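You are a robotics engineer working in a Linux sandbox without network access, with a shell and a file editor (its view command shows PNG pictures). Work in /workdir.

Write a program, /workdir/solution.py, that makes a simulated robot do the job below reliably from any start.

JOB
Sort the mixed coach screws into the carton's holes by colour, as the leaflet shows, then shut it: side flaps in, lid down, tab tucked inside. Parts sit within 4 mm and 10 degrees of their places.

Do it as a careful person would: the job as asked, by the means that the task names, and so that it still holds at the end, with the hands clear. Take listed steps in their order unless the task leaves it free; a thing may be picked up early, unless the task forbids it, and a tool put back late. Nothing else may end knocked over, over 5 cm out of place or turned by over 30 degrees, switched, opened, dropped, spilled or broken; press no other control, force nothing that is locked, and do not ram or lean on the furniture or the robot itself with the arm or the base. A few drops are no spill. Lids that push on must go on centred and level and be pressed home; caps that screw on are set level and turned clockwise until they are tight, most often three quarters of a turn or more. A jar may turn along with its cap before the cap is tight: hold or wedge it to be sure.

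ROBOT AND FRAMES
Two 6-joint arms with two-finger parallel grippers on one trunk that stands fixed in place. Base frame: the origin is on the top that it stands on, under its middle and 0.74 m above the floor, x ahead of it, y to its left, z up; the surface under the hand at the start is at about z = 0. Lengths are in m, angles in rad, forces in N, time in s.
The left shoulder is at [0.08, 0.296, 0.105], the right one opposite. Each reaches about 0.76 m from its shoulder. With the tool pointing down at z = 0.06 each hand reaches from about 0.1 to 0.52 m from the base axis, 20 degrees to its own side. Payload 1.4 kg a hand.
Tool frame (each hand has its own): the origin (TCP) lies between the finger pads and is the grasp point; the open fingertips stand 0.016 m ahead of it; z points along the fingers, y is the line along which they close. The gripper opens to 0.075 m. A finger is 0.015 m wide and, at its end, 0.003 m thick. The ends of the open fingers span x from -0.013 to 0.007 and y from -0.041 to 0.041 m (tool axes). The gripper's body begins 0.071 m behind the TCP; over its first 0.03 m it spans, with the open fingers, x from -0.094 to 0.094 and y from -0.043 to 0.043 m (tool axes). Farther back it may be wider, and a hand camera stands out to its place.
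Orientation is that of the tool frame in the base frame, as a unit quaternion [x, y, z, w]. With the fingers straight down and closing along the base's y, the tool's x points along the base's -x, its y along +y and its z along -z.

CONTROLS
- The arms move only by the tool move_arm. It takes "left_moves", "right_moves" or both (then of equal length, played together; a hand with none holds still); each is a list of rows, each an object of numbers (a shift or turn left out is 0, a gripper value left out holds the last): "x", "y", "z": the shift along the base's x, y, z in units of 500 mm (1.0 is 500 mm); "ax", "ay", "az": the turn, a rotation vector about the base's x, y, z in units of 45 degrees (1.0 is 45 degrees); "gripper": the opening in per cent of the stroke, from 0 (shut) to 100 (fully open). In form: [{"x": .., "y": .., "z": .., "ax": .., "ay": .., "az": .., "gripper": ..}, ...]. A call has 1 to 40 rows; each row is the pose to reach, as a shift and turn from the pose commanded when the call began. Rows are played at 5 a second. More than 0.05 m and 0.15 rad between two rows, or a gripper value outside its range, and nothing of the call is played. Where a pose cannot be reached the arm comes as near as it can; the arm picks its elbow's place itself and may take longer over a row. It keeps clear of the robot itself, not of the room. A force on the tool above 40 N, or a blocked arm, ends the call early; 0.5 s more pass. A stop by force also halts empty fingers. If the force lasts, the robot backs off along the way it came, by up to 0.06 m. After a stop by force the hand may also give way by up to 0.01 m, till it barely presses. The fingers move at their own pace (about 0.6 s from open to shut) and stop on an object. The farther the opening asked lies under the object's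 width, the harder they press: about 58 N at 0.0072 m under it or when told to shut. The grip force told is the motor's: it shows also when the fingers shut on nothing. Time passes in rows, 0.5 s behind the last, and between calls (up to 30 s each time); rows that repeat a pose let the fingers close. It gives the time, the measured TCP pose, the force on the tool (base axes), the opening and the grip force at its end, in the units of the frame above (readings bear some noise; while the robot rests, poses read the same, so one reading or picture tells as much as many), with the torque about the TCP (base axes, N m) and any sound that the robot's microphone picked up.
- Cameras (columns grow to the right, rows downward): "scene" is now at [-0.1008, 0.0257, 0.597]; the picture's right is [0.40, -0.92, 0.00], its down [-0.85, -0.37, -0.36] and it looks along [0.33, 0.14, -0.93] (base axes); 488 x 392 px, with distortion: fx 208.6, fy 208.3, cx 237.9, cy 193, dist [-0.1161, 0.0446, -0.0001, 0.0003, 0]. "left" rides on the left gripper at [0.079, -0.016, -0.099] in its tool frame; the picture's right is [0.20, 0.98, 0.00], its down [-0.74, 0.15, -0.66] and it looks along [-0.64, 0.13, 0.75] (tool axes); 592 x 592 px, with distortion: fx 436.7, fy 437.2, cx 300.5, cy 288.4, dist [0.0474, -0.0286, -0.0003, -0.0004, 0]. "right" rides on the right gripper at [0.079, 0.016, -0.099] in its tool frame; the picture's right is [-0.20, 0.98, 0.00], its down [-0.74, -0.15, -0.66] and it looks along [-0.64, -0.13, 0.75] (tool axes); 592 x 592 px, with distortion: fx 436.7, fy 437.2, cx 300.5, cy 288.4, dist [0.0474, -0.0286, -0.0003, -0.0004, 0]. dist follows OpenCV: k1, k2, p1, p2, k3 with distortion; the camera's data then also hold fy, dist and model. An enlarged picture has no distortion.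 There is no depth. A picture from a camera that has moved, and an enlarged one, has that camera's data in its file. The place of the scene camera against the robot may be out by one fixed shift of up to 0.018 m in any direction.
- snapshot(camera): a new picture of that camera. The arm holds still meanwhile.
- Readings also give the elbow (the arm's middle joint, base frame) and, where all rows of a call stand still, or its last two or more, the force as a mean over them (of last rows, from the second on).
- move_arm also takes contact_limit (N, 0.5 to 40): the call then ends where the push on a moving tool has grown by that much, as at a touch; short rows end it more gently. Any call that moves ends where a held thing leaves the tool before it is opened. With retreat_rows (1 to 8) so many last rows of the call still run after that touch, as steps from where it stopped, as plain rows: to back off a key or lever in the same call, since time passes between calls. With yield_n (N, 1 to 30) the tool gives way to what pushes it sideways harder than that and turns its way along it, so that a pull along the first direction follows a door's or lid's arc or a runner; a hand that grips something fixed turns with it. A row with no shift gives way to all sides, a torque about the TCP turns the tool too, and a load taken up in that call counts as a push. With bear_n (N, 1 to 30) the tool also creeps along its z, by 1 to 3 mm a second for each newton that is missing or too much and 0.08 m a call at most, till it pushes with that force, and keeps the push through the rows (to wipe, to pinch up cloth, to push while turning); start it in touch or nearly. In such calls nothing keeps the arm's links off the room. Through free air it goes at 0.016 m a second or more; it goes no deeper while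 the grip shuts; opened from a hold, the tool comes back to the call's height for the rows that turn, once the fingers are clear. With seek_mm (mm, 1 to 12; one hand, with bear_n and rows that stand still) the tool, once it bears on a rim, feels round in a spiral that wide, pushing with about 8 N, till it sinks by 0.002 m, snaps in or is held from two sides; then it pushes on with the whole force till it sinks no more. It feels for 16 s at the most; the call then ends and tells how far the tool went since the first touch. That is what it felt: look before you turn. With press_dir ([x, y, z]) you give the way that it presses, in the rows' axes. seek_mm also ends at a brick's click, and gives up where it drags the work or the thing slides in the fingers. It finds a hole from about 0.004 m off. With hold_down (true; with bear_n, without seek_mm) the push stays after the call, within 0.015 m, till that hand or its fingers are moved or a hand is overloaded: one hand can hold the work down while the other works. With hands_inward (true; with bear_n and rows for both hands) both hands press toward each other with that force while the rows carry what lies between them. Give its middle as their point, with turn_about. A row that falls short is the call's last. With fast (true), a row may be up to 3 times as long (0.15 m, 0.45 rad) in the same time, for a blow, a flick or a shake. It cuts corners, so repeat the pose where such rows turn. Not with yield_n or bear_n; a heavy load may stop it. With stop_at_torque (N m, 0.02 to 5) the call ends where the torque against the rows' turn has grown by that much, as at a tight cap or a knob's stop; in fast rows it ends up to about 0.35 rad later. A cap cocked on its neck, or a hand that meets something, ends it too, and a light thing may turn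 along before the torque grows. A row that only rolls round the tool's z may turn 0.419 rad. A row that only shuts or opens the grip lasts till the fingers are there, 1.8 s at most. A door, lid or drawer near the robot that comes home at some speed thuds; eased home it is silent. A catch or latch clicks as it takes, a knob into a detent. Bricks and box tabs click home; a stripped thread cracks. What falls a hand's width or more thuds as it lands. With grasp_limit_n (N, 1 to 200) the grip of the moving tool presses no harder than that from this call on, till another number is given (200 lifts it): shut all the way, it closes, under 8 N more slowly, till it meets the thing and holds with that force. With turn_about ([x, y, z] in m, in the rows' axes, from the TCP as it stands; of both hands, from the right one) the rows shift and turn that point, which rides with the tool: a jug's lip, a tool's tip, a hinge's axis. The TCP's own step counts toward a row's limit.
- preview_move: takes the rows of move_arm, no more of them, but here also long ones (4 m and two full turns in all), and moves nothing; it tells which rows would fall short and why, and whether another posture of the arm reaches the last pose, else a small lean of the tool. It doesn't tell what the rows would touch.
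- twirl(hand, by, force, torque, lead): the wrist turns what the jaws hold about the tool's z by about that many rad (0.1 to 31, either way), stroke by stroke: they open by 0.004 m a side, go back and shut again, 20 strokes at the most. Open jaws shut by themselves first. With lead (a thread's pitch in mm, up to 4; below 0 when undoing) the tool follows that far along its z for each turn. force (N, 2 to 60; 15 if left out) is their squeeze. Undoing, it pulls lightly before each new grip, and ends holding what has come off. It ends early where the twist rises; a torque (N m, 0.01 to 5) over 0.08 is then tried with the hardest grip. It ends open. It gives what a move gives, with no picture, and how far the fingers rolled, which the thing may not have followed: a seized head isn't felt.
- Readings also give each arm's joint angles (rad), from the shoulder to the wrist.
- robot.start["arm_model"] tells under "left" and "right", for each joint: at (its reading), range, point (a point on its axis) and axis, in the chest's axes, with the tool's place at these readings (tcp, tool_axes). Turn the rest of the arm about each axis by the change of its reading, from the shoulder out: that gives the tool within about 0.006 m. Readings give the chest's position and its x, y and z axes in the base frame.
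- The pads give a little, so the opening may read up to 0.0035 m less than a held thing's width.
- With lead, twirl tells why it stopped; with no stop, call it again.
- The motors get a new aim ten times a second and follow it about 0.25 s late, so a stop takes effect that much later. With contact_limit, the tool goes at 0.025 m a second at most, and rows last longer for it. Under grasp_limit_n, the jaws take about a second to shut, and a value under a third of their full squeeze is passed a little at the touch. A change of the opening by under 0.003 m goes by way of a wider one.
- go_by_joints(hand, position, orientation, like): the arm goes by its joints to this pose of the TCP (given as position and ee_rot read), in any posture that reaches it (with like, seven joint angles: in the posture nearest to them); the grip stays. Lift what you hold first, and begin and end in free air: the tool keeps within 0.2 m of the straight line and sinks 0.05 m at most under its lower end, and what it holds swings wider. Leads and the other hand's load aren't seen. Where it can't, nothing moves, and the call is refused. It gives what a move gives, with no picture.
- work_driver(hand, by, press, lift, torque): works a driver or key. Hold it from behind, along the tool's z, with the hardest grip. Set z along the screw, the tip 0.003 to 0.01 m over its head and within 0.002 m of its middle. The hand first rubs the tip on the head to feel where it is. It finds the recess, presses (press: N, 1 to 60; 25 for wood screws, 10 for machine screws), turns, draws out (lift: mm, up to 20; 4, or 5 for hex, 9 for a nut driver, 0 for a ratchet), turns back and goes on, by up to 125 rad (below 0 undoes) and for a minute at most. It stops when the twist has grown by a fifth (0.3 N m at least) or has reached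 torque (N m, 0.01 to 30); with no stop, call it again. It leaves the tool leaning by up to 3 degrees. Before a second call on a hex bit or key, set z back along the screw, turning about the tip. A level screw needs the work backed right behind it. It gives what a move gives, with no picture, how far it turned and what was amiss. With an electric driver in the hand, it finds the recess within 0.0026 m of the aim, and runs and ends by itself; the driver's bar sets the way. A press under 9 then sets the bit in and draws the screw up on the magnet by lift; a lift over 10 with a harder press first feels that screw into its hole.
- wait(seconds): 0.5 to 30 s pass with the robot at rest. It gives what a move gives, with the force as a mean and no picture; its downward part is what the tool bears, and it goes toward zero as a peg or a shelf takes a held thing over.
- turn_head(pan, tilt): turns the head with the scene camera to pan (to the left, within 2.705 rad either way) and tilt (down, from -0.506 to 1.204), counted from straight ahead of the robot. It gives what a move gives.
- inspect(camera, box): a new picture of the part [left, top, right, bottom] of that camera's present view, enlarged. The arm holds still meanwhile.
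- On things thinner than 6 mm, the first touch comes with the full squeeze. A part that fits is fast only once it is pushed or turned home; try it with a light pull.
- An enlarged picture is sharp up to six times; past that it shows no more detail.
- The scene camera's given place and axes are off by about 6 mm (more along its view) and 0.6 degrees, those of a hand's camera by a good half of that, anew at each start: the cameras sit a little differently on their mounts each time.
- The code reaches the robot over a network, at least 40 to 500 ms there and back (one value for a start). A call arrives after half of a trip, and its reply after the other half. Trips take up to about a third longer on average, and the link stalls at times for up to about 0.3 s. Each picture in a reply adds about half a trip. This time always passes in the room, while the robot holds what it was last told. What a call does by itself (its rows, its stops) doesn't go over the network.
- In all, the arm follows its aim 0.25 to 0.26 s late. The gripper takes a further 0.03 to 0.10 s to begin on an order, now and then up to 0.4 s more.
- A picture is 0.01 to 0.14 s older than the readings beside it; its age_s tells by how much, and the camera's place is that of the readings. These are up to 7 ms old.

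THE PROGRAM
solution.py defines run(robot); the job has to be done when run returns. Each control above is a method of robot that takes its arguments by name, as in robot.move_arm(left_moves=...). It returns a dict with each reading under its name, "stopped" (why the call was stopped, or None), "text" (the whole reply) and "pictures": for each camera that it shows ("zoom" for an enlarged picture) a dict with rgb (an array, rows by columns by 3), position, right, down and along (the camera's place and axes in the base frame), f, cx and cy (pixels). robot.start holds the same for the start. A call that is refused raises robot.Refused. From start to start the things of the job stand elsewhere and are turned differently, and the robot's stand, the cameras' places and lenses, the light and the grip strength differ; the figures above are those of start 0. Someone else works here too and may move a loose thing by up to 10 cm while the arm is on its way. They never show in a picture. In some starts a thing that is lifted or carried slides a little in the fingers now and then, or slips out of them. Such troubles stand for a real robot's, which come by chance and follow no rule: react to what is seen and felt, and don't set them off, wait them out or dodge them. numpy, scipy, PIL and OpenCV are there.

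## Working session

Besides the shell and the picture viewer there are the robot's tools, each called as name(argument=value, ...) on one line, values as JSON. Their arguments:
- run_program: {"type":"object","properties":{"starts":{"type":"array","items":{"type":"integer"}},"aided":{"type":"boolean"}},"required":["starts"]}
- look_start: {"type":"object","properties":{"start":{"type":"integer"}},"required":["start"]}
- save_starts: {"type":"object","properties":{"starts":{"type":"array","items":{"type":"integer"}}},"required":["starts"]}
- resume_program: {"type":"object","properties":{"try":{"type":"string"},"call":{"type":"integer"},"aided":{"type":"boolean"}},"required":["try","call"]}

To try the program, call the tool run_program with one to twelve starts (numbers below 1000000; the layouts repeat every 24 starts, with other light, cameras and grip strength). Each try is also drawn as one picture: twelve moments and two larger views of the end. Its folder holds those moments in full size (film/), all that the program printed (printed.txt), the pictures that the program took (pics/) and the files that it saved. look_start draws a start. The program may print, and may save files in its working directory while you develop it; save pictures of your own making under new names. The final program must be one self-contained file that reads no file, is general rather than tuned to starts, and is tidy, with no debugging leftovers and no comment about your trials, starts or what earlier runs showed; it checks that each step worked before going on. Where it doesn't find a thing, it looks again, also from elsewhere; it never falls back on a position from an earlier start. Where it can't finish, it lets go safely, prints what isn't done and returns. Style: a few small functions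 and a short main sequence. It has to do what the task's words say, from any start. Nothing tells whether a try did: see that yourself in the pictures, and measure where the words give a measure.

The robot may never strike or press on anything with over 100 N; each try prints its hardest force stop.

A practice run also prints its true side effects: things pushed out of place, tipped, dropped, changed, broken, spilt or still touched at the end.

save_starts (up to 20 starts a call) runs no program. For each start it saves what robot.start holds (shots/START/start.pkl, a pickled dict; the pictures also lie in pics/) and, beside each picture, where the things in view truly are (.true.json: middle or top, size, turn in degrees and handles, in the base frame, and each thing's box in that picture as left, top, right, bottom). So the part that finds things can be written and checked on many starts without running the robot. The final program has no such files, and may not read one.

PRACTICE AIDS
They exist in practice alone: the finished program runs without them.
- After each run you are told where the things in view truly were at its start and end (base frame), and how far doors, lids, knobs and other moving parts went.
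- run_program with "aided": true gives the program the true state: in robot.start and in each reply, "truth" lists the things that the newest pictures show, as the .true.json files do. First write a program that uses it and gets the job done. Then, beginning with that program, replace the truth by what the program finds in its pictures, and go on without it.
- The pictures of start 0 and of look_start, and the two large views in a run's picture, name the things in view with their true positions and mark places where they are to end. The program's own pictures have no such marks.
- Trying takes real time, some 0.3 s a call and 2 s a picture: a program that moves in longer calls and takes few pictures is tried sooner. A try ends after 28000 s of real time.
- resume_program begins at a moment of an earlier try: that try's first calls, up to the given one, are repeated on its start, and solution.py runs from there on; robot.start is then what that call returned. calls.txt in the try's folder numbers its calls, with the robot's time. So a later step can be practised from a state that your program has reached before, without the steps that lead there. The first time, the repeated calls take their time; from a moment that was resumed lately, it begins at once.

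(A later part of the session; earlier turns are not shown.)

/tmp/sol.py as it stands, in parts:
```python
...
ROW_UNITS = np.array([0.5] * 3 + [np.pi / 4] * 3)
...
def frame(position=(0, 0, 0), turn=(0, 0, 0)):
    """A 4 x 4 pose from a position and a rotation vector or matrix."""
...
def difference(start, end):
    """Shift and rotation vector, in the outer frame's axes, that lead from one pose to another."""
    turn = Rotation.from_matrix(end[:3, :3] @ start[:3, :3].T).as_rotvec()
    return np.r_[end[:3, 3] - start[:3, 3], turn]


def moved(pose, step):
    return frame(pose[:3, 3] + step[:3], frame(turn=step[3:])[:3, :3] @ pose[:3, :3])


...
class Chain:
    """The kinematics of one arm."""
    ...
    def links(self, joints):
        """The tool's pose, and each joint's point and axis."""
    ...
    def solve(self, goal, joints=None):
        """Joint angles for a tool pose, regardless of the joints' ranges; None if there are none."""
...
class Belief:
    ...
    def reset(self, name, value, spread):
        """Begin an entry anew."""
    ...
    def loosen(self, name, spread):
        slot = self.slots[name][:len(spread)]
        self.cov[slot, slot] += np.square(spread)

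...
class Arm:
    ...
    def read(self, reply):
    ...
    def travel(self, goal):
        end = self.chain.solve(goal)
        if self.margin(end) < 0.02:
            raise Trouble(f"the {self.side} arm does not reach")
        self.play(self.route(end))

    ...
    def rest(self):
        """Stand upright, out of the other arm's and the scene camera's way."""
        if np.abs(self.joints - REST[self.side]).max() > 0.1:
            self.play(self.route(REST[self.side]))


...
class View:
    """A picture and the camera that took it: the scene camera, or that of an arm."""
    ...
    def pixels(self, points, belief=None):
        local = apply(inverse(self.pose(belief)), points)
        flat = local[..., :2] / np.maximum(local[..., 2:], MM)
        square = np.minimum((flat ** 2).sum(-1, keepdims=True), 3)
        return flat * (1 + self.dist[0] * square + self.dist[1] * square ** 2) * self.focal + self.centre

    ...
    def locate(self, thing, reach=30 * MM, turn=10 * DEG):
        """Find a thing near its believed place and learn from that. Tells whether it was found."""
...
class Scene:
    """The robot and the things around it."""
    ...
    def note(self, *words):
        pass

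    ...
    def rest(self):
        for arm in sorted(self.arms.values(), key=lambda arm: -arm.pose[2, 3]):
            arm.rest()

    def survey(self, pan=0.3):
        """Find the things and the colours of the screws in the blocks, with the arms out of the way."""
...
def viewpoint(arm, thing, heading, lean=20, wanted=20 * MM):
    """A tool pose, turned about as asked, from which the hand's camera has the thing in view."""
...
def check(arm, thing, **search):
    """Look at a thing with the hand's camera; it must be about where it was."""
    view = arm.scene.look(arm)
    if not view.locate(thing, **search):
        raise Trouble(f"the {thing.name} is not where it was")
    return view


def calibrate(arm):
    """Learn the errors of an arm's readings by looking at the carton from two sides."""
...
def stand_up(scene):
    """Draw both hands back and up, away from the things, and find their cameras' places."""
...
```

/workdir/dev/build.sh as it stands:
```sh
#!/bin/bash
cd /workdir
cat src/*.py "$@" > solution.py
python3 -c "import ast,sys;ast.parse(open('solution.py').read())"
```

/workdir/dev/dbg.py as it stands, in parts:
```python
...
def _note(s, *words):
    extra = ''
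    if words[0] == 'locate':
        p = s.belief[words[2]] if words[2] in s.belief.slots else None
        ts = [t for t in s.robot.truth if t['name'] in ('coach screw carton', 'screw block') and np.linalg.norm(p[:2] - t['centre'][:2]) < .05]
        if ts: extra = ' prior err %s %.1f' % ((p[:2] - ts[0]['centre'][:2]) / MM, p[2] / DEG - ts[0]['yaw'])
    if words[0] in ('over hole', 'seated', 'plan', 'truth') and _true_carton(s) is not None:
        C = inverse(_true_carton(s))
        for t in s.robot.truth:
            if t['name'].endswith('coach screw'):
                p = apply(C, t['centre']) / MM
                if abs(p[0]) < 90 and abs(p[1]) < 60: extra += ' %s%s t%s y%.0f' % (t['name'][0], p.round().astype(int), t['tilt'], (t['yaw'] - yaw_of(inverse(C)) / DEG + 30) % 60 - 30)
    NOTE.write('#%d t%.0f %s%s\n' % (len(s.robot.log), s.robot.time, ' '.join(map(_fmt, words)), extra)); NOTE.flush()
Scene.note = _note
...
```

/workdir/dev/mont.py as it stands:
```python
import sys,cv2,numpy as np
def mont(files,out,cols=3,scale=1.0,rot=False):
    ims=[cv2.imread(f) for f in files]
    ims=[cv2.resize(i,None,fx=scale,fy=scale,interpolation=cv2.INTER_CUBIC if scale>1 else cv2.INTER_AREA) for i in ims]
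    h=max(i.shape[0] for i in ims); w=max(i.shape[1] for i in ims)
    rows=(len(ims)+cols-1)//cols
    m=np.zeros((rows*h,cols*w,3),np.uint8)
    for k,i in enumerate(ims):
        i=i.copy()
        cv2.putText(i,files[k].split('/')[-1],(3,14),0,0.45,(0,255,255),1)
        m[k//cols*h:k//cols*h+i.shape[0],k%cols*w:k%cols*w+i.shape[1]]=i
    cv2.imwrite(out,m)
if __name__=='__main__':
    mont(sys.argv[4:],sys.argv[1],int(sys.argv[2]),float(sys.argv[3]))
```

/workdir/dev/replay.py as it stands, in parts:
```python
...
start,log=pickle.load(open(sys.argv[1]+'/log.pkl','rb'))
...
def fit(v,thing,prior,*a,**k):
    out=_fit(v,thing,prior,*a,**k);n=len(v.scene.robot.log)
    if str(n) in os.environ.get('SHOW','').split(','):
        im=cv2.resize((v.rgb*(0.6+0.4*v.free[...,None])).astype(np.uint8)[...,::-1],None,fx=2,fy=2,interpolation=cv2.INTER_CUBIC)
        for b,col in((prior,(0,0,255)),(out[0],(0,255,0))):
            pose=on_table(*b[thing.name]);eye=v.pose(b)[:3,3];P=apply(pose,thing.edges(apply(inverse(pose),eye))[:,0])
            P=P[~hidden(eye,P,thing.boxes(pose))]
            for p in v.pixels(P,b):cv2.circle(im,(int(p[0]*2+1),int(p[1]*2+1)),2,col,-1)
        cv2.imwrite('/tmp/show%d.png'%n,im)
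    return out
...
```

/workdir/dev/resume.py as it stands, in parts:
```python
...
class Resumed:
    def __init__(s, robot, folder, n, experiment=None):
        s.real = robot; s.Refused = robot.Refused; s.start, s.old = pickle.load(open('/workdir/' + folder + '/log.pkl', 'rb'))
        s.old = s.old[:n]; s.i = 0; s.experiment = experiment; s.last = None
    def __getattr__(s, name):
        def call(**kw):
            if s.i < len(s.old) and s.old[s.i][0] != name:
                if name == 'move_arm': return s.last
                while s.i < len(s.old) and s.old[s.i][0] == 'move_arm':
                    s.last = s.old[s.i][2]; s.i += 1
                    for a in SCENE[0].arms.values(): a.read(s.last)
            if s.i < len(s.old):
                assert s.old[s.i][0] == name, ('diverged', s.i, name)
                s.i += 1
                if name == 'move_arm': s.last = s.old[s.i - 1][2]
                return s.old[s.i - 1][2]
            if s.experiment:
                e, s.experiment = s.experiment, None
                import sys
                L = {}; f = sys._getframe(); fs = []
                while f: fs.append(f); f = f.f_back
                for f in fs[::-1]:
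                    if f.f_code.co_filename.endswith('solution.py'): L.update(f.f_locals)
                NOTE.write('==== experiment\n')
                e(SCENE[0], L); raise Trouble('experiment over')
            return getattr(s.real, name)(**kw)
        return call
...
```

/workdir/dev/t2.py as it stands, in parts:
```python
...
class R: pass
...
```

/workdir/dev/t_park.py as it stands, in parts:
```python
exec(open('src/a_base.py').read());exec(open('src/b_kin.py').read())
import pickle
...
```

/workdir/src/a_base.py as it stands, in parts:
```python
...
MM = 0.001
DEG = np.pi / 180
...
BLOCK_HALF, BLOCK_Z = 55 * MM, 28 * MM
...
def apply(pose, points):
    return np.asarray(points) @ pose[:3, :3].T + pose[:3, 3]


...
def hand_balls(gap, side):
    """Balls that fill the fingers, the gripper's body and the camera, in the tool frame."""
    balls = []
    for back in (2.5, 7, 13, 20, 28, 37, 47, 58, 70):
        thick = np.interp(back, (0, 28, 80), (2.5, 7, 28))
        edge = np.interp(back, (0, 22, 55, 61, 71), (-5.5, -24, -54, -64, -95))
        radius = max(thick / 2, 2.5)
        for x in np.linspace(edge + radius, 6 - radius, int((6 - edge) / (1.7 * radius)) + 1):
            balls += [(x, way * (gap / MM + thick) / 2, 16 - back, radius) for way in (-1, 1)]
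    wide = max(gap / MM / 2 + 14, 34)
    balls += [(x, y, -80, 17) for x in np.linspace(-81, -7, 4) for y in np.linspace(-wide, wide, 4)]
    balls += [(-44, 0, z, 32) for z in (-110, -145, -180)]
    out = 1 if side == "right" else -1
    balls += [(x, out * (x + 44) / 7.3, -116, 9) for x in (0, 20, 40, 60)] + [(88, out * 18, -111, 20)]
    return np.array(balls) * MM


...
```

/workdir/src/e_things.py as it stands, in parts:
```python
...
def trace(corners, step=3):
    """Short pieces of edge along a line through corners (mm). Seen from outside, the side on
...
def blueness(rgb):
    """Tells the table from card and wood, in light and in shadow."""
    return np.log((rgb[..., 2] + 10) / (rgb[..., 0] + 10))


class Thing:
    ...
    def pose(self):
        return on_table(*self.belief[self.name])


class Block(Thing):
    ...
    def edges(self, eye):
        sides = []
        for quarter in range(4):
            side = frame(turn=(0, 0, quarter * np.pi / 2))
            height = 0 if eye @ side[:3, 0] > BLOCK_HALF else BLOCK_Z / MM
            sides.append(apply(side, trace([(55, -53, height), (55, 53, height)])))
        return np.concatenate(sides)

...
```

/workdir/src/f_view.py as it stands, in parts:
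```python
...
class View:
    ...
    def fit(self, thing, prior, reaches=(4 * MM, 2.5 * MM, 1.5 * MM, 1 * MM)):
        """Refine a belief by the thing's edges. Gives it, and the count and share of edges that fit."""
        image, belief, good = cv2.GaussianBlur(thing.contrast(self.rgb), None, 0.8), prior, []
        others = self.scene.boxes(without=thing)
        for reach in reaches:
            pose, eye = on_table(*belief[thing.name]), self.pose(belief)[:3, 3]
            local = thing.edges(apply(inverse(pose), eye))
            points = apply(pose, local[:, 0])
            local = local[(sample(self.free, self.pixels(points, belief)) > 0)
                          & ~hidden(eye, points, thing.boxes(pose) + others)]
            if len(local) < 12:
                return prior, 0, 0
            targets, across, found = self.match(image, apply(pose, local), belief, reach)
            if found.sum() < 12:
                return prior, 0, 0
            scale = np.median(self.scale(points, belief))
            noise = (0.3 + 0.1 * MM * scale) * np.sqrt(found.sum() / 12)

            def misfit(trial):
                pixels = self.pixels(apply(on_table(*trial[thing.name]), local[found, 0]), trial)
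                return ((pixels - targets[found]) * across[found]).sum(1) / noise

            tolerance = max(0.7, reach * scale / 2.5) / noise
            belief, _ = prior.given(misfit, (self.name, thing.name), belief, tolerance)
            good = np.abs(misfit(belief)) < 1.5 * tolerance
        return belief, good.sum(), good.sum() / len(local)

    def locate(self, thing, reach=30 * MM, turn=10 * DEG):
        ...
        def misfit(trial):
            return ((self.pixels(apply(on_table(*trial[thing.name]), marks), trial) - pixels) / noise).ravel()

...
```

View /workdir/dev/v.png

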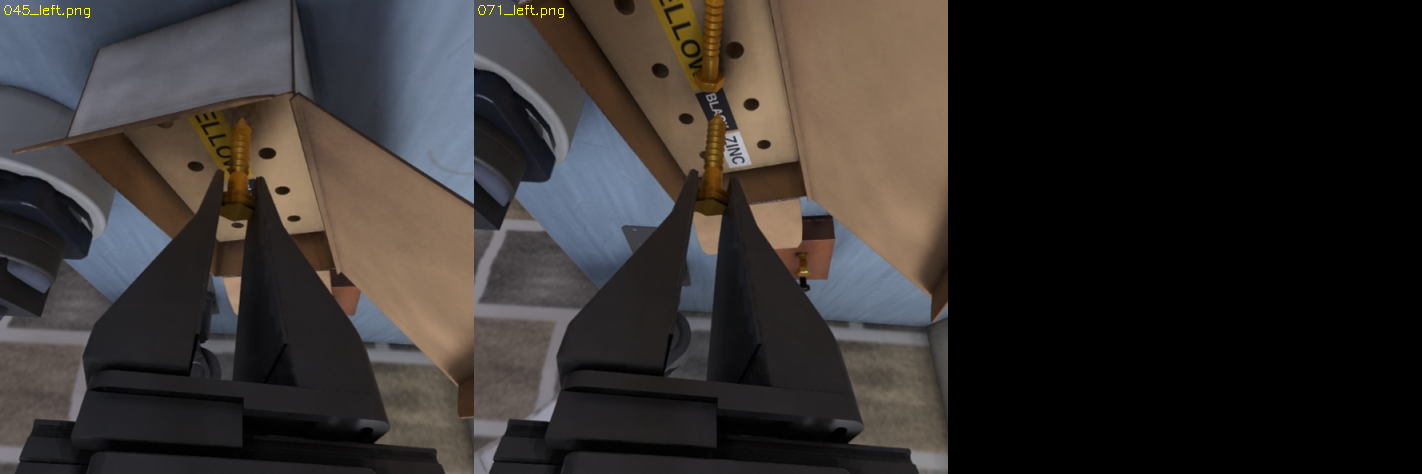

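```bash
cd /workdir; rm -f dev/v.png; sed -i 's/n=len(v.scene.robot.log)/n=v.scene.robot._r.i/' dev/replay.py; sed -i "s/len(s.robot.log), s.robot.time/len(s.robot.log) if not isinstance(getattr(s.robot._r, '__dict__', {}).get('i'), int) else s.robot._r.i + s.robot._r.__dict__.get('extra', 0), s.robot.time/" dev/dbg.py; sed -i "s/            return getattr(s.real, name)(\*\*kw)/            s.extra += 1\n            return getattr(s.real, name)(**kw)/; s/s.last = None/s.last = None; s.extra = 0/" dev/resume.py; Q=1 SHOW=69,71,89 python3 dev/replay.py runs/014_start1; python3 dev/mont.py dev/v.png 3 0.5 /tmp/show69.png /tmp/show71.png /tmp/show89.png
```

```text
ENDED Trouble('the first block is not where it was')
```

View /workdir/dev/v.png

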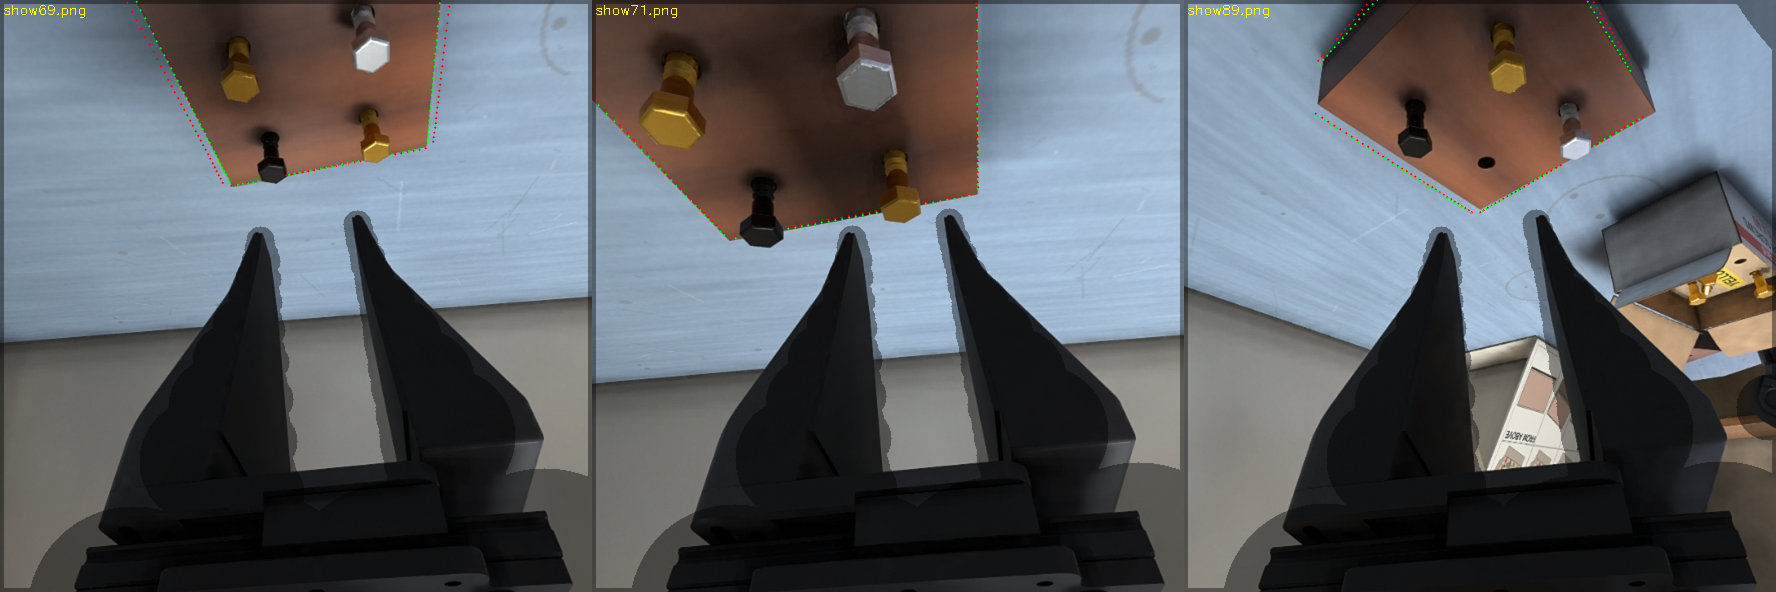

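```bash
cd /workdir; python3 - <<'EOF'
s=open('src/e_things.py').read()
s=s.replace('''            height = 0 if eye @ side[:3, 0] > BLOCK_HALF else BLOCK_Z / MM
            sides.append(apply(side, trace([(55, -53, height), (55, 53, height)])))
''','''            face = (eye @ side[:3, 0] - BLOCK_HALF) / eye[2]  # how much of this side shows
            for height in (28,) if face < 0.01 else (28, 0) if face > 0.15 else ():
                sides.append(apply(side, trace([(55, -53, height), (55, 53, height)])))
''')
s=s.replace('''    """Tells the table from card and wood, in light and in shadow."""
    return np.log((rgb[..., 2] + 10) / (rgb[..., 0] + 10))''','''    """Tells the table from card and wood, and their lit faces from the dark ones."""
    return (rgb[..., 2] - rgb[..., 0]) / (rgb.mean(2) / 2 + rgb.mean() / 2 + 5)''')
open('src/e_things.py','w').write(s)
s=open('src/a_base.py').read()
s=s.replace("radius = max(thick / 2, 2.5)","radius = max(0.6 * thick, 2.5)")
open('src/a_base.py','w').write(s)
s=open('src/f_view.py').read()
s=s.replace("            good = np.abs(misfit(belief)) < 1.5 * tolerance\n","            good = np.abs(misfit(belief)) < 1.5 * tolerance\n            self.kept = thing.name, local[found, 0][good], targets[found][good], across[found][good], noise\n")
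open('src/f_view.py','w').write(s)
EOF
cat > dev/x2.py <<'EOF'
def sort(scene):
    rng = np.random.default_rng(1)
    for arm in reversed(scene.arms.values()):
        scene.rest(); calibrate(arm)
        for thing in [scene.carton] + scene.blocks + [scene.carton]:
            away = thing.pose[:2, 3] - arm.chain.points[0, :2]
            if np.linalg.norm(away) > 0.55: continue
            for k in range(5 if thing in scene.blocks else 3):
                try:
                    arm.travel(viewpoint(arm, thing, np.arctan2(away[1], away[0]) / DEG + rng.uniform(-80, 80), rng.uniform(0, 35), wanted=30 * MM))
                    scene.belief.loosen(arm.side, [0.5 * DEG] * 6)
                    check(arm, thing)
                except Trouble as e: scene.note(str(e))
    scene.rest()
EOF
dev/build.sh dev/x2.py dev/dbg.py;  python3 dev/replay.py runs/014_start1 | grep -E "block|ENDED" | cut -c1-120
```

```text
#7 t5 locate scene first block 179 0.852 0.158 prior err [10.  10.5] -3.0
#9 t5 locate scene second block 161 0.988 0.083 prior err [10. 15.] 2.0
#21 t41 plan yellow left 22 second block 3 0 2.46
#24 t51 locate left second block 85 1 2.27 prior err [ 2.12 -3.2 ] 0.3
#27 t58 locate left second block 97 0.822 1.54 prior err [-7.8  -1.71] 1.0
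ENDED Trouble('the left arm finds no free way')
```

run_program(starts=[2,3,7], aided=true)

```text
start 2: the program ran to its end; ended at 143 s after 78 calls; force stops 0; side effects: none; picture: runs/016_start2/film.png
truly, at the start (base frame, m): coach screw carton middle [0.178, 0.186, 0.028], turned -80.0 degrees; yellow coach screw middle [0.199, 0.39, 0.029], turned -116.0 degrees; yellow coach screw middle [0.223, 0.323, 0.029], turned -116.0 degrees; yellow coach screw middle [0.242, -0.133, 0.029], turned -53.0 degrees; yellow coach screw middle [0.252, -0.063, 0.029], turned -53.0 degrees; black coach screw middle [0.177, 0.345, 0.029], turned -116.0 degrees; black coach screw middle [0.282, -0.103, 0.029], turned -53.0 degrees; zinc coach screw middle [0.244, 0.368, 0.029], turned -116.0 degrees; zinc coach screw middle [0.212, -0.092, 0.029], turned -53.0 degrees; coach screw carton tab middle [0.273, 0.203, 0.132], turned to 36.0 degrees (shut 5.0, open 100.0); coach screw carton lid middle [0.249, 0.199, 0.092], turned to 128.0 degrees (shut 0.0, open 200.0); leaflet middle [0.429, 0.338, 0.133], turned -86.0 degrees; left coach screw carton flap middle [0.163, 0.271, 0.069], turned to 132.0 degrees (shut 0.0, open 200.0); screw block middle [0.211, 0.357, 0.014], turned -116.0 degrees; right coach screw carton flap middle [0.194, 0.1, 0.068], turned to 138.0 degrees (shut 0.0, open 200.0); screw block middle [0.247, -0.098, 0.014], turned -53.0 degrees
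truly, at the end (base frame, m): coach screw carton middle [0.178, 0.186, 0.028], turned -80.0 degrees; yellow coach screw middle [0.199, 0.39, 0.029], turned -116.0 degrees; yellow coach screw middle [0.223, 0.323, 0.029], turned -116.0 degrees; yellow coach screw middle [0.242, -0.133, 0.029], turned -53.0 degrees; yellow coach screw middle [0.252, -0.063, 0.029], turned -53.0 degrees; black coach screw middle [0.177, 0.345, 0.029], turned -116.0 degrees; black coach screw middle [0.282, -0.103, 0.029], turned -53.0 degrees; zinc coach screw middle [0.244, 0.368, 0.029], turned -116.0 degrees; zinc coach screw middle [0.212, -0.092, 0.029], turned -53.0 degrees; coach screw carton tab middle [0.273, 0.203, 0.132], turned to 36.0 degrees (shut 5.0, open 100.0); leaflet middle [0.429, 0.338, 0.133], turned -86.0 degrees; coach screw carton lid middle [0.249, 0.199, 0.092], turned to 128.0 degrees (shut 0.0, open 200.0); left coach screw carton flap middle [0.163, 0.271, 0.069], turned to 132.0 degrees (shut 0.0, open 200.0); screw block middle [0.211, 0.357, 0.014], turned -116.0 degrees; screw block middle [0.247, -0.098, 0.014], turned -53.0 degrees; right coach screw carton flap middle [0.194, 0.1, 0.068], turned to 138.0 degrees (shut 0.0, open 200.0)
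truly, parts that move: coach screw carton tab turns from 5 (shut) to 100 (open) degrees: 36 at the start, 36 to 36 on the way, 36 at the end; coach screw carton lid turns from 0 (shut) to 200 (open) degrees: 128 at the start, 128 to 128 on the way, 128 at the end; left coach screw carton flap turns from 0 (shut) to 200 (open) degrees: 132 at the start, 132 to 132 on the way, 132 at the end; right coach screw carton flap turns from 0 (shut) to 200 (open) degrees: 138 at the start, 138 to 138 on the way, 138 at the end

start 3: the program ran to its end; ended at 135 s after 77 calls; force stops 0; side effects: none; picture: runs/016_start3/film.png
truly, at the start (base frame, m): coach screw carton middle [0.19, 0.147, 0.028], turned -85.0 degrees; yellow coach screw middle [0.217, 0.332, 0.029], turned -80.0 degrees; yellow coach screw middle [0.275, 0.292, 0.029], turned -80.0 degrees; yellow coach screw middle [0.135, -0.086, 0.029], turned -74.0 degrees; yellow coach screw middle [0.169, -0.024, 0.029], turned -74.0 degrees; black coach screw middle [0.226, 0.283, 0.029], turned -80.0 degrees; black coach screw middle [0.183, -0.072, 0.029], turned -74.0 degrees; zinc coach screw middle [0.267, 0.341, 0.029], turned -80.0 degrees; zinc coach screw middle [0.121, -0.038, 0.029], turned -74.0 degrees; leaflet middle [0.424, 0.346, 0.133], turned -91.0 degrees; screw block middle [0.246, 0.312, 0.014], turned -80.0 degrees; coach screw carton tab middle [0.286, 0.155, 0.132], turned to 36.0 degrees (shut 5.0, open 100.0); left coach screw carton flap middle [0.183, 0.233, 0.069], turned to 132.0 degrees (shut 0.0, open 200.0); coach screw carton lid middle [0.262, 0.153, 0.092], turned to 128.0 degrees (shut 0.0, open 200.0); right coach screw carton flap middle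 [0.197, 0.06, 0.068], turned to 138.0 degrees (shut 0.0, open 200.0); screw block middle [0.152, -0.055, 0.014], turned -74.0 degrees
truly, at the end (base frame, m): coach screw carton middle [0.19, 0.147, 0.028], turned -85.0 degrees; yellow coach screw middle [0.217, 0.332, 0.029], turned -80.0 degrees; yellow coach screw middle [0.275, 0.292, 0.029], turned -80.0 degrees; yellow coach screw middle [0.135, -0.086, 0.029], turned -74.0 degrees; yellow coach screw middle [0.169, -0.024, 0.029], turned -74.0 degrees; black coach screw middle [0.226, 0.283, 0.029], turned -80.0 degrees; black coach screw middle [0.183, -0.072, 0.029], turned -74.0 degrees; zinc coach screw middle [0.267, 0.341, 0.029], turned -80.0 degrees; zinc coach screw middle [0.121, -0.038, 0.029], turned -74.0 degrees; leaflet middle [0.424, 0.346, 0.133], turned -91.0 degrees; coach screw carton tab middle [0.286, 0.155, 0.132], turned to 36.0 degrees (shut 5.0, open 100.0); left coach screw carton flap middle [0.183, 0.233, 0.069], turned to 132.0 degrees (shut 0.0, open 200.0); coach screw carton lid middle [0.262, 0.153, 0.092], turned to 128.0 degrees (shut 0.0, open 200.0); screw block middle [0.246, 0.312, 0.014], turned -80.0 degrees
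truly, parts that move: coach screw carton tab turns from 5 (shut) to 100 (open) degrees: 36 at the start, 36 to 36 on the way, 36 at the end; left coach screw carton flap turns from 0 (shut) to 200 (open) degrees: 132 at the start, 132 to 132 on the way, 132 at the end; coach screw carton lid turns from 0 (shut) to 200 (open) degrees: 128 at the start, 128 to 128 on the way, 128 at the end; right coach screw carton flap turns from 0 (shut) to 200 (open) degrees: 138 at the start, 138 to 138 on the way, 138 at the end

start 7: the program ran to its end; ended at 158 s after 78 calls; force stops 0; side effects: none; picture: runs/016_start7/film.png
truly, at the start (base frame, m): coach screw carton middle [0.213, 0.132, 0.028], turned -84.0 degrees; yellow coach screw middle [0.228, 0.312, 0.029], turned -85.0 degrees; yellow coach screw middle [0.171, -0.152, 0.029], turned -118.0 degrees; yellow coach screw middle [0.238, -0.131, 0.029], turned -118.0 degrees; black coach screw middle [0.178, 0.308, 0.029], turned -85.0 degrees; black coach screw middle [0.215, -0.175, 0.029], turned -118.0 degrees; zinc coach screw middle [0.224, 0.362, 0.029], turned -85.0 degrees; zinc coach screw middle [0.194, -0.108, 0.029], turned -118.0 degrees; leaflet middle [0.413, 0.343, 0.133], turned -90.0 degrees; left coach screw carton flap middle [0.204, 0.217, 0.069], turned to 132.0 degrees (shut 0.0, open 200.0); coach screw carton tab middle [0.309, 0.141, 0.132], turned to 36.0 degrees (shut 5.0, open 100.0); screw block middle [0.201, 0.335, 0.014], turned -85.0 degrees; coach screw carton lid middle [0.284, 0.139, 0.092], turned to 128.0 degrees (shut 0.0, open 200.0); screw block middle [0.204, -0.142, 0.014], turned -118.0 degrees; right coach screw carton flap middle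 [0.221, 0.045, 0.068], turned to 138.0 degrees (shut 0.0, open 200.0)
truly, at the end (base frame, m): coach screw carton middle [0.213, 0.132, 0.028], turned -84.0 degrees; yellow coach screw middle [0.174, 0.358, 0.029], turned -85.0 degrees; yellow coach screw middle [0.228, 0.312, 0.029], turned -85.0 degrees; yellow coach screw middle [0.171, -0.152, 0.029], turned -118.0 degrees; yellow coach screw middle [0.238, -0.131, 0.029], turned -118.0 degrees; black coach screw middle [0.178, 0.308, 0.029], turned -85.0 degrees; black coach screw middle [0.215, -0.175, 0.029], turned -118.0 degrees; zinc coach screw middle [0.224, 0.362, 0.029], turned -85.0 degrees; zinc coach screw middle [0.194, -0.108, 0.029], turned -118.0 degrees; leaflet middle [0.413, 0.343, 0.133], turned -90.0 degrees; coach screw carton tab middle [0.309, 0.141, 0.132], turned to 36.0 degrees (shut 5.0, open 100.0); left coach screw carton flap middle [0.204, 0.217, 0.069], turned to 132.0 degrees (shut 0.0, open 200.0); coach screw carton lid middle [0.284, 0.139, 0.092], turned to 128.0 degrees (shut 0.0, open 200.0); screw block middle [0.201, 0.335, 0.014], turned -85.0 degrees; screw block middle [0.204, -0.142, 0.014], turned -118.0 degrees
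truly, parts that move: left coach screw carton flap turns from 0 (shut) to 200 (open) degrees: 132 at the start, 132 to 132 on the way, 132 at the end; coach screw carton tab turns from 5 (shut) to 100 (open) degrees: 36 at the start, 36 to 36 on the way, 36 at the end; coach screw carton lid turns from 0 (shut) to 200 (open) degrees: 128 at the start, 128 to 128 on the way, 128 at the end; right coach screw carton flap turns from 0 (shut) to 200 (open) degrees: 138 at the start, 138 to 138 on the way, 138 at the end
```

```bash
cd /workdir; cat > dev/b1.py <<'EOF'
# per picture: free camera fit against true thing poses -> dev/cam.pkl
import sys,pickle,glob,numpy as np
from scipy.optimize import least_squares
exec(open('dev/t2.py').read().split("class R")[0]);exec(open('dev/x2.py').read())
out=[]
for d in sorted(glob.glob('runs/016_*')):
    start,log=pickle.load(open(d+'/log.pkl','rb'))
    class F:
        def __init__(s):s.start=start;s.i=0
        def __getattr__(s,name):
            def call(**kw):
                while log[s.i][0]!=name:
                    s.i+=1
                s.i+=1;return log[s.i-1][2]
            return call
    f=F();S=Scene(f)
    T={}
    for n,kw,r in log:
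        for t in r['truth']:
            if t['name'] in('coach screw carton','screw block'):T[tuple(t['centre'][:2])]=t['yaw']
    prev={s:None for s in S.arms};last={s:np.zeros(6) for s in S.arms}
    stand_up(S);S.survey()
    for th in [S.carton]+S.blocks:
        c=min(T,key=lambda c:np.linalg.norm(th.pose[:2,3]-c));S.belief.reset(th.name,[*c,T[c]*DEG],(.4*MM,.4*MM,.3*DEG))
    truth={th.name:th.pose for th in S.things}
    for n,kw,r in log[f.i:]:
        if n=='move_arm':
            for s,a in S.arms.items():
                if s+'_moves' in kw:
                    m=kw[s+'_moves'][-2:];qs=[]
                    for row in m:qs.append(a.chain.solve(moved(a.reading,np.array([row[k] for k in('x','y','z','ax','ay','az')])*ROW_UNITS),np.array(r[s+'_joint angles'])[Chain.JOINTS]))
                    last[s]=qs[-1]-qs[0]
                a.read(r)
        if n=='snapshot':
            a=S.arms[kw['camera']];v=View(S,r['pictures'][a.side],a)
            tgt=apply(v.pose(),np.array([0,-.35,.94])*.24);th=min([S.carton]+S.blocks,key=lambda t:np.linalg.norm(t.pose[:2,3]-tgt[:2]))
            S.belief.loosen(a.side,[1*DEG]*6)
            if not v.locate(th,reach=40*MM):print('lost');continue
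            name,loc,tg,ac,noise=v.kept;P=apply(truth[name],loc);cam=v.pose()
            def res(x):
                v.pose=lambda b=None:cam@frame(x[:3],x[3:]);return ((v.pixels(P)-tg)*ac).sum(1)
            o=least_squares(lambda x:np.r_[res(x)/noise,x/[.03,.03,.03,.1,.1,.1]],np.zeros(6),x_scale=.01)
            out.append(dict(run=d,side=a.side,thing=name,q=a.angles,stated=v.stated,cam=cam@frame(o.x[:3],o.x[3:]),info=o.jac[:-6].T@o.jac[:-6],chain=a.chain,last=last[a.side],pose=truth[name],rms=res(o.x).std(),n=len(P)))
    print(d,len(out),np.median([o['rms'] for o in out]),S.belief['scene']*1000)
for o in out:o['chain']=o['chain'].__dict__
pickle.dump(out,open('dev/cam.pkl','wb'))
EOF
python3 dev/b1.py
cat > dev/b2.py <<'EOF'
import sys,pickle,glob,numpy as np
from scipy.optimize import minimize
exec(open('dev/t2.py').read().split("class R")[0])
D=pickle.load(open('dev/cam.pkl','rb'))
rows=[]
for o in D:
    c=Chain.__new__(Chain);c.__dict__=o['chain'];q=o['q'];tool,P,A=c.links(q);cam=o['cam'];R=cam[:3,:3]
    y=difference(o['stated'],cam);y=np.r_[R.T@y[:3],R.T@y[3:]]
    J=np.r_[R.T@np.cross(A,cam[:3,3]-P).T,R.T@A.T]
    com=[((P[1]+P[2])/2,1.0,1),((P[2]+P[3])/2,0.9,2),(P[4],0.4,3),(apply(tool,(-.035,0,-.11)),0.9,5)]
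    tau=np.array([sum(m*9.81*A[j]@np.cross(p-P[j],(0,0,-1)) for p,m,k in com if k>=j) for j in range(6)])
    th=np.zeros((6,3));th[:3,:2]=-R.T[:,:2];th[:3,2]=-R.T@np.cross((0,0,1),cam[:3,3]-o['pose'][:3,3]);th[3:,2]=-R.T[:,2]
    rows.append(dict(o,y=y,J=J,tau=tau,th=th,C=np.linalg.inv(o['info']+np.diag(1/np.square([.05]*3+[.2]*3))),Rb=np.r_[R.T,np.zeros((3,3))]))
def feats(r):
    J,q=r['J'],r['q']
    return dict(off=J,mshift=np.eye(6)[:,:3],mrot=np.eye(6)[:,3:],sag23=(J*r['tau'])[:,1:3],sag46=(J*r['tau'])[:,3:],sign=J*np.tanh(r['tau']/0.05),back=J*np.tanh(r['last']/0.005),gain=J*q,cyc=np.c_[J*np.sin(q),J*np.cos(q)],cyc2=np.c_[J*np.sin(2*q),J*np.cos(2*q)],base=r['Rb'])
H0=dict(off=.025,mshift=.003,mrot=.006,sag23=.003,sag46=.01,sign=.002,back=.002,gain=.005,cyc=.005,cyc2=.003,base=.002,white=.002)
G={}
for run in sorted({r['run'] for r in rows}):
    rr=[r for r in rows if r['run']==run];K={}
    for k in H0:
        if k=='white':
            from scipy.linalg import block_diag
            K[k]=block_diag(*[r['J']@r['J'].T for r in rr]);continue
        F=np.vstack([np.kron(np.eye(2)[[int(r['side']=='left')]],feats(r)[k]) for r in rr]);K[k]=F@F.T;K['F'+k]=F
    F=np.vstack([np.kron(np.eye(3)[[['carton','first block','second block'].index(r['thing'])]],r['th']*[.0003,.0003,.005]) for r in rr])
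    G[run]=(np.concatenate([r['y'] for r in rr]),K,block_diag(*[r['C'] for r in rr])+F@F.T)
def nll(h,keys):
    t=0
    for y,K,C in G.values():
        S=C+sum(K[k]*np.exp(2*v) for k,v in zip(keys,h));Lc=np.linalg.cholesky(S);z=np.linalg.solve(Lc,y);t+=z@z/2+np.log(np.diag(Lc)).sum()
    return t
base=['off','mshift','mrot','white']
for extra in ([],['sag23','sag46'],['sign'],['back'],['gain'],['cyc'],['cyc2'],['base'],['sag23','sag46','sign','back','gain','cyc','cyc2','base']):
    keys=base+extra;o=minimize(nll,np.log([H0[k] for k in keys]),args=(keys,),method='L-BFGS-B',options=dict(maxiter=15))
    print('%.1f'%o.fun,{k:round(float(np.exp(v))*1000,2) for k,v in zip(keys,o.x)})
for run,(y,K,C) in G.items():
    S=C+sum(K[k]*np.exp(2*v) for k,v in zip(keys,o.x));a=np.linalg.solve(S,y)
    for k in('sag23','sag46','sign','back'):print(run[-6:],k,(np.exp(2*o.x[keys.index(k)])*K['F'+k].T@a*1000).round(1))
EOF
python3 dev/b2.py
```

```text
runs/016_start2 31 0.2834124771405322 [ 0.352 -4.142 -7.367 -0.607 -9.449  5.511]
runs/016_start3 62 0.28315348507911187 [ -0.232   5.205  12.434 -12.182  -3.366   2.542]
runs/016_start7 93 0.28379223439096546 [ 0.097  1.691  4.273 -8.193 -5.576  3.283]
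-2736.6 {'off': 20.03, 'mshift': 3.62, 'mrot': 8.85, 'white': 3.69}
-2781.0 {'off': 19.88, 'mshift': 3.61, 'mrot': 9.14, 'white': 2.96, 'sag23': 1.85, 'sag46': 31.88}
-2753.1 {'off': 19.77, 'mshift': 3.52, 'mrot': 8.99, 'white': 3.48, 'sign': 6.42}
-2736.9 {'off': 20.0, 'mshift': 3.64, 'mrot': 8.86, 'white': 3.64, 'back': 0.58}
-2801.8 {'off': 23.92, 'mshift': 3.42, 'mrot': 8.95, 'white': 2.46, 'gain': 9.73}
-2815.4 {'off': 20.54, 'mshift': 3.44, 'mrot': 9.0, 'white': 2.2, 'cyc': 11.42}
-2820.2 {'off': 19.88, 'mshift': 3.44, 'mrot': 9.32, 'white': 2.15, 'cyc2': 6.01}
-2906.4 {'off': 20.74, 'mshift': 3.29, 'mrot': 4.47, 'white': 1.93, 'base': 4.26}
-3027.4 {'off': 19.88, 'mshift': 3.21, 'mrot': 4.77, 'white': 0.63, 'sag23': 1.74, 'sag46': 11.6, 'sign': 3.7, 'back': 0.97, 'gain': 0.13, 'cyc': 0.17, 'cyc2': 0.26, 'base': 4.07}
start2 sag23 [2.3 1.7 1.  1.5]
start2 sag46 [10.7  4.4 -0.   9.5 13.3 -0.9]
start2 sign [ 0.  -0.1 -0.7  0.2  2.4 -0.   0.   6.2  0.1 -1.3  3.9 -1.7]
start2 back [-1.5 -0.1  0.1  0.   0.4 -0.2 -2.1 -0.1 -0.1 -0.5 -0.5 -0.6]
start3 sag23 [ 0.2 -0.1  2.3  0.3]
start3 sag46 [10.5  1.7  0.2 11.2  7.   0.1]
start3 sign [ 0.   0.6  0.   1.1  0.7  0.4  0.   0.4 -0.1  0.4  2.4  0.2]
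start3 back [-2.2 -0.2  0.1 -0.3 -0.7 -0.7 -2.2 -0.1 -0.1 -0.4 -0.3 -0.1]
start7 sag23 [1.2 1.7 1.5 0.1]
start7 sag46 [10.2  8.3 -0.1  7.8  8.1  0.4]
start7 sign [ 0.   0.3  0.   1.2  2.3 -0.2  0.   5.7  0.1  0.4  1.5  0.9]
start7 back [-1.6 -0.5  0.5  0.2  0.5  0.2 -1.6 -0.1 -0.  -0.3 -0.3 -0.4]
```

```bash
cd /workdir; cat > dev/b3.py <<'EOF'
src=open('dev/b2.py').read().split("base=['off'")[0]
src=src.replace("base=r['Rb'])","base=r['Rb'],btilt=r['Bt'],basez=r['Rb'][:,2:])").replace("base=.002,","base=.002,btilt=.003,basez=.001,")
src=src.replace("rows.append(dict(o,y=y,","y=y-J@(np.array(SAG)*tau+np.array(PLAY)*np.tanh(tau/0.05))*1e-3;Bt=np.r_[R.T@np.cross(np.eye(3)[:2],cam[:3,3]-P[0]).T,R.T[:,:2]]\n    rows.append(dict(o,Bt=Bt,y=y,")
for SAG,PLAY in(((0,1.4,1.1,10,7,0),(0,0,0,0,0,0)),((0,1.4,1.1,10,7,0),(0,2,2,1,2,0))):
    exec(src)
    for extra in ([],['btilt'],['sag23','sag46'],['sign'],['sag23','sag46','sign','btilt','back']):
        keys=['off','mshift','mrot','white','base']+extra;o=minimize(nll,np.log([H0[k] for k in keys]),args=(keys,),method='L-BFGS-B',options=dict(maxiter=12))
        print('%.1f'%o.fun,{k:round(float(np.exp(v))*1000,2) for k,v in zip(keys,o.x)})
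for run,(y,K,C) in G.items():
    S=C+sum(K[k]*np.exp(2*v) for k,v in zip(keys,o.x));a=np.linalg.solve(S,y)
    for k in('base','btilt','sign'):print(run[-6:],k,(np.exp(2*o.x[keys.index(k)])*K['F'+k].T@a*1000).round(1))
print(np.array([r['tau'] for r in rows]).std(0),np.array([r['tau'] for r in rows]).mean(0))
EOF
python3 dev/b3.py
```

```text
-2991.3 {'off': 19.41, 'mshift': 3.26, 'mrot': 5.04, 'white': 1.33, 'base': 3.97}
-3060.1 {'off': 19.39, 'mshift': 3.16, 'mrot': 5.56, 'white': 1.12, 'base': 4.55, 'btilt': 9.91}
-2996.7 {'off': 19.6, 'mshift': 3.27, 'mrot': 5.45, 'white': 1.27, 'base': 3.91, 'sag23': 0.63, 'sag46': 2.08}
-3002.3 {'off': 19.55, 'mshift': 3.23, 'mrot': 4.53, 'white': 1.2, 'base': 3.97, 'sign': 2.91}
-3126.6 {'off': 20.31, 'mshift': 3.17, 'mrot': 3.23, 'white': 0.53, 'base': 4.7, 'sag23': 0.98, 'sag46': 1.77, 'sign': 3.67, 'btilt': 10.94, 'back': 0.95}
-3002.4 {'off': 19.74, 'mshift': 3.28, 'mrot': 4.16, 'white': 1.27, 'base': 3.99}
-3071.4 {'off': 19.61, 'mshift': 3.21, 'mrot': 4.45, 'white': 1.07, 'base': 4.61, 'btilt': 9.96}
-3006.9 {'off': 19.55, 'mshift': 3.31, 'mrot': 4.29, 'white': 1.21, 'base': 3.91, 'sag23': 0.6, 'sag46': 2.69}
-3005.3 {'off': 19.67, 'mshift': 3.25, 'mrot': 4.23, 'white': 1.21, 'base': 3.98, 'sign': 1.79}
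-3131.3 {'off': 20.31, 'mshift': 3.19, 'mrot': 3.24, 'white': 0.53, 'base': 4.7, 'sag23': 0.97, 'sag46': 1.72, 'sign': 2.1, 'btilt': 10.93, 'back': 0.95}
start2 base [-2.  -1.1 -0.1 -7.1  1.1  4. ]
start2 btilt [ -9.8 -15.9  -0.4 -14.1]
start2 sign [ 0.   0.  -0.2  0.   1.3  0.   0.   3.6  0.1 -0.4  2.1 -0.1]
start3 base [10.7 -2.3 -1.3  1.6 -0.4 -1.1]
start3 btilt [ -7.2 -13.6  -1.8 -10.3]
start3 sign [ 0.   0.  -0.   0.4 -0.6  0.3  0.  -1.3 -0.   0.1 -0.1  0.1]
start7 base [11.7 -2.5  2.1  3.7 -0.7 -0.2]
start7 btilt [ -5.8 -11.4  -3.5 -14.1]
start7 sign [ 0.   0.1  0.   0.4  1.2  0.1  0.   2.9 -0.   0.   0.4 -0. ]
[0.    3.288 0.173 0.176 0.081 0.002] [ 0.     4.363  4.76   0.478 -0.005 -0.001]
```

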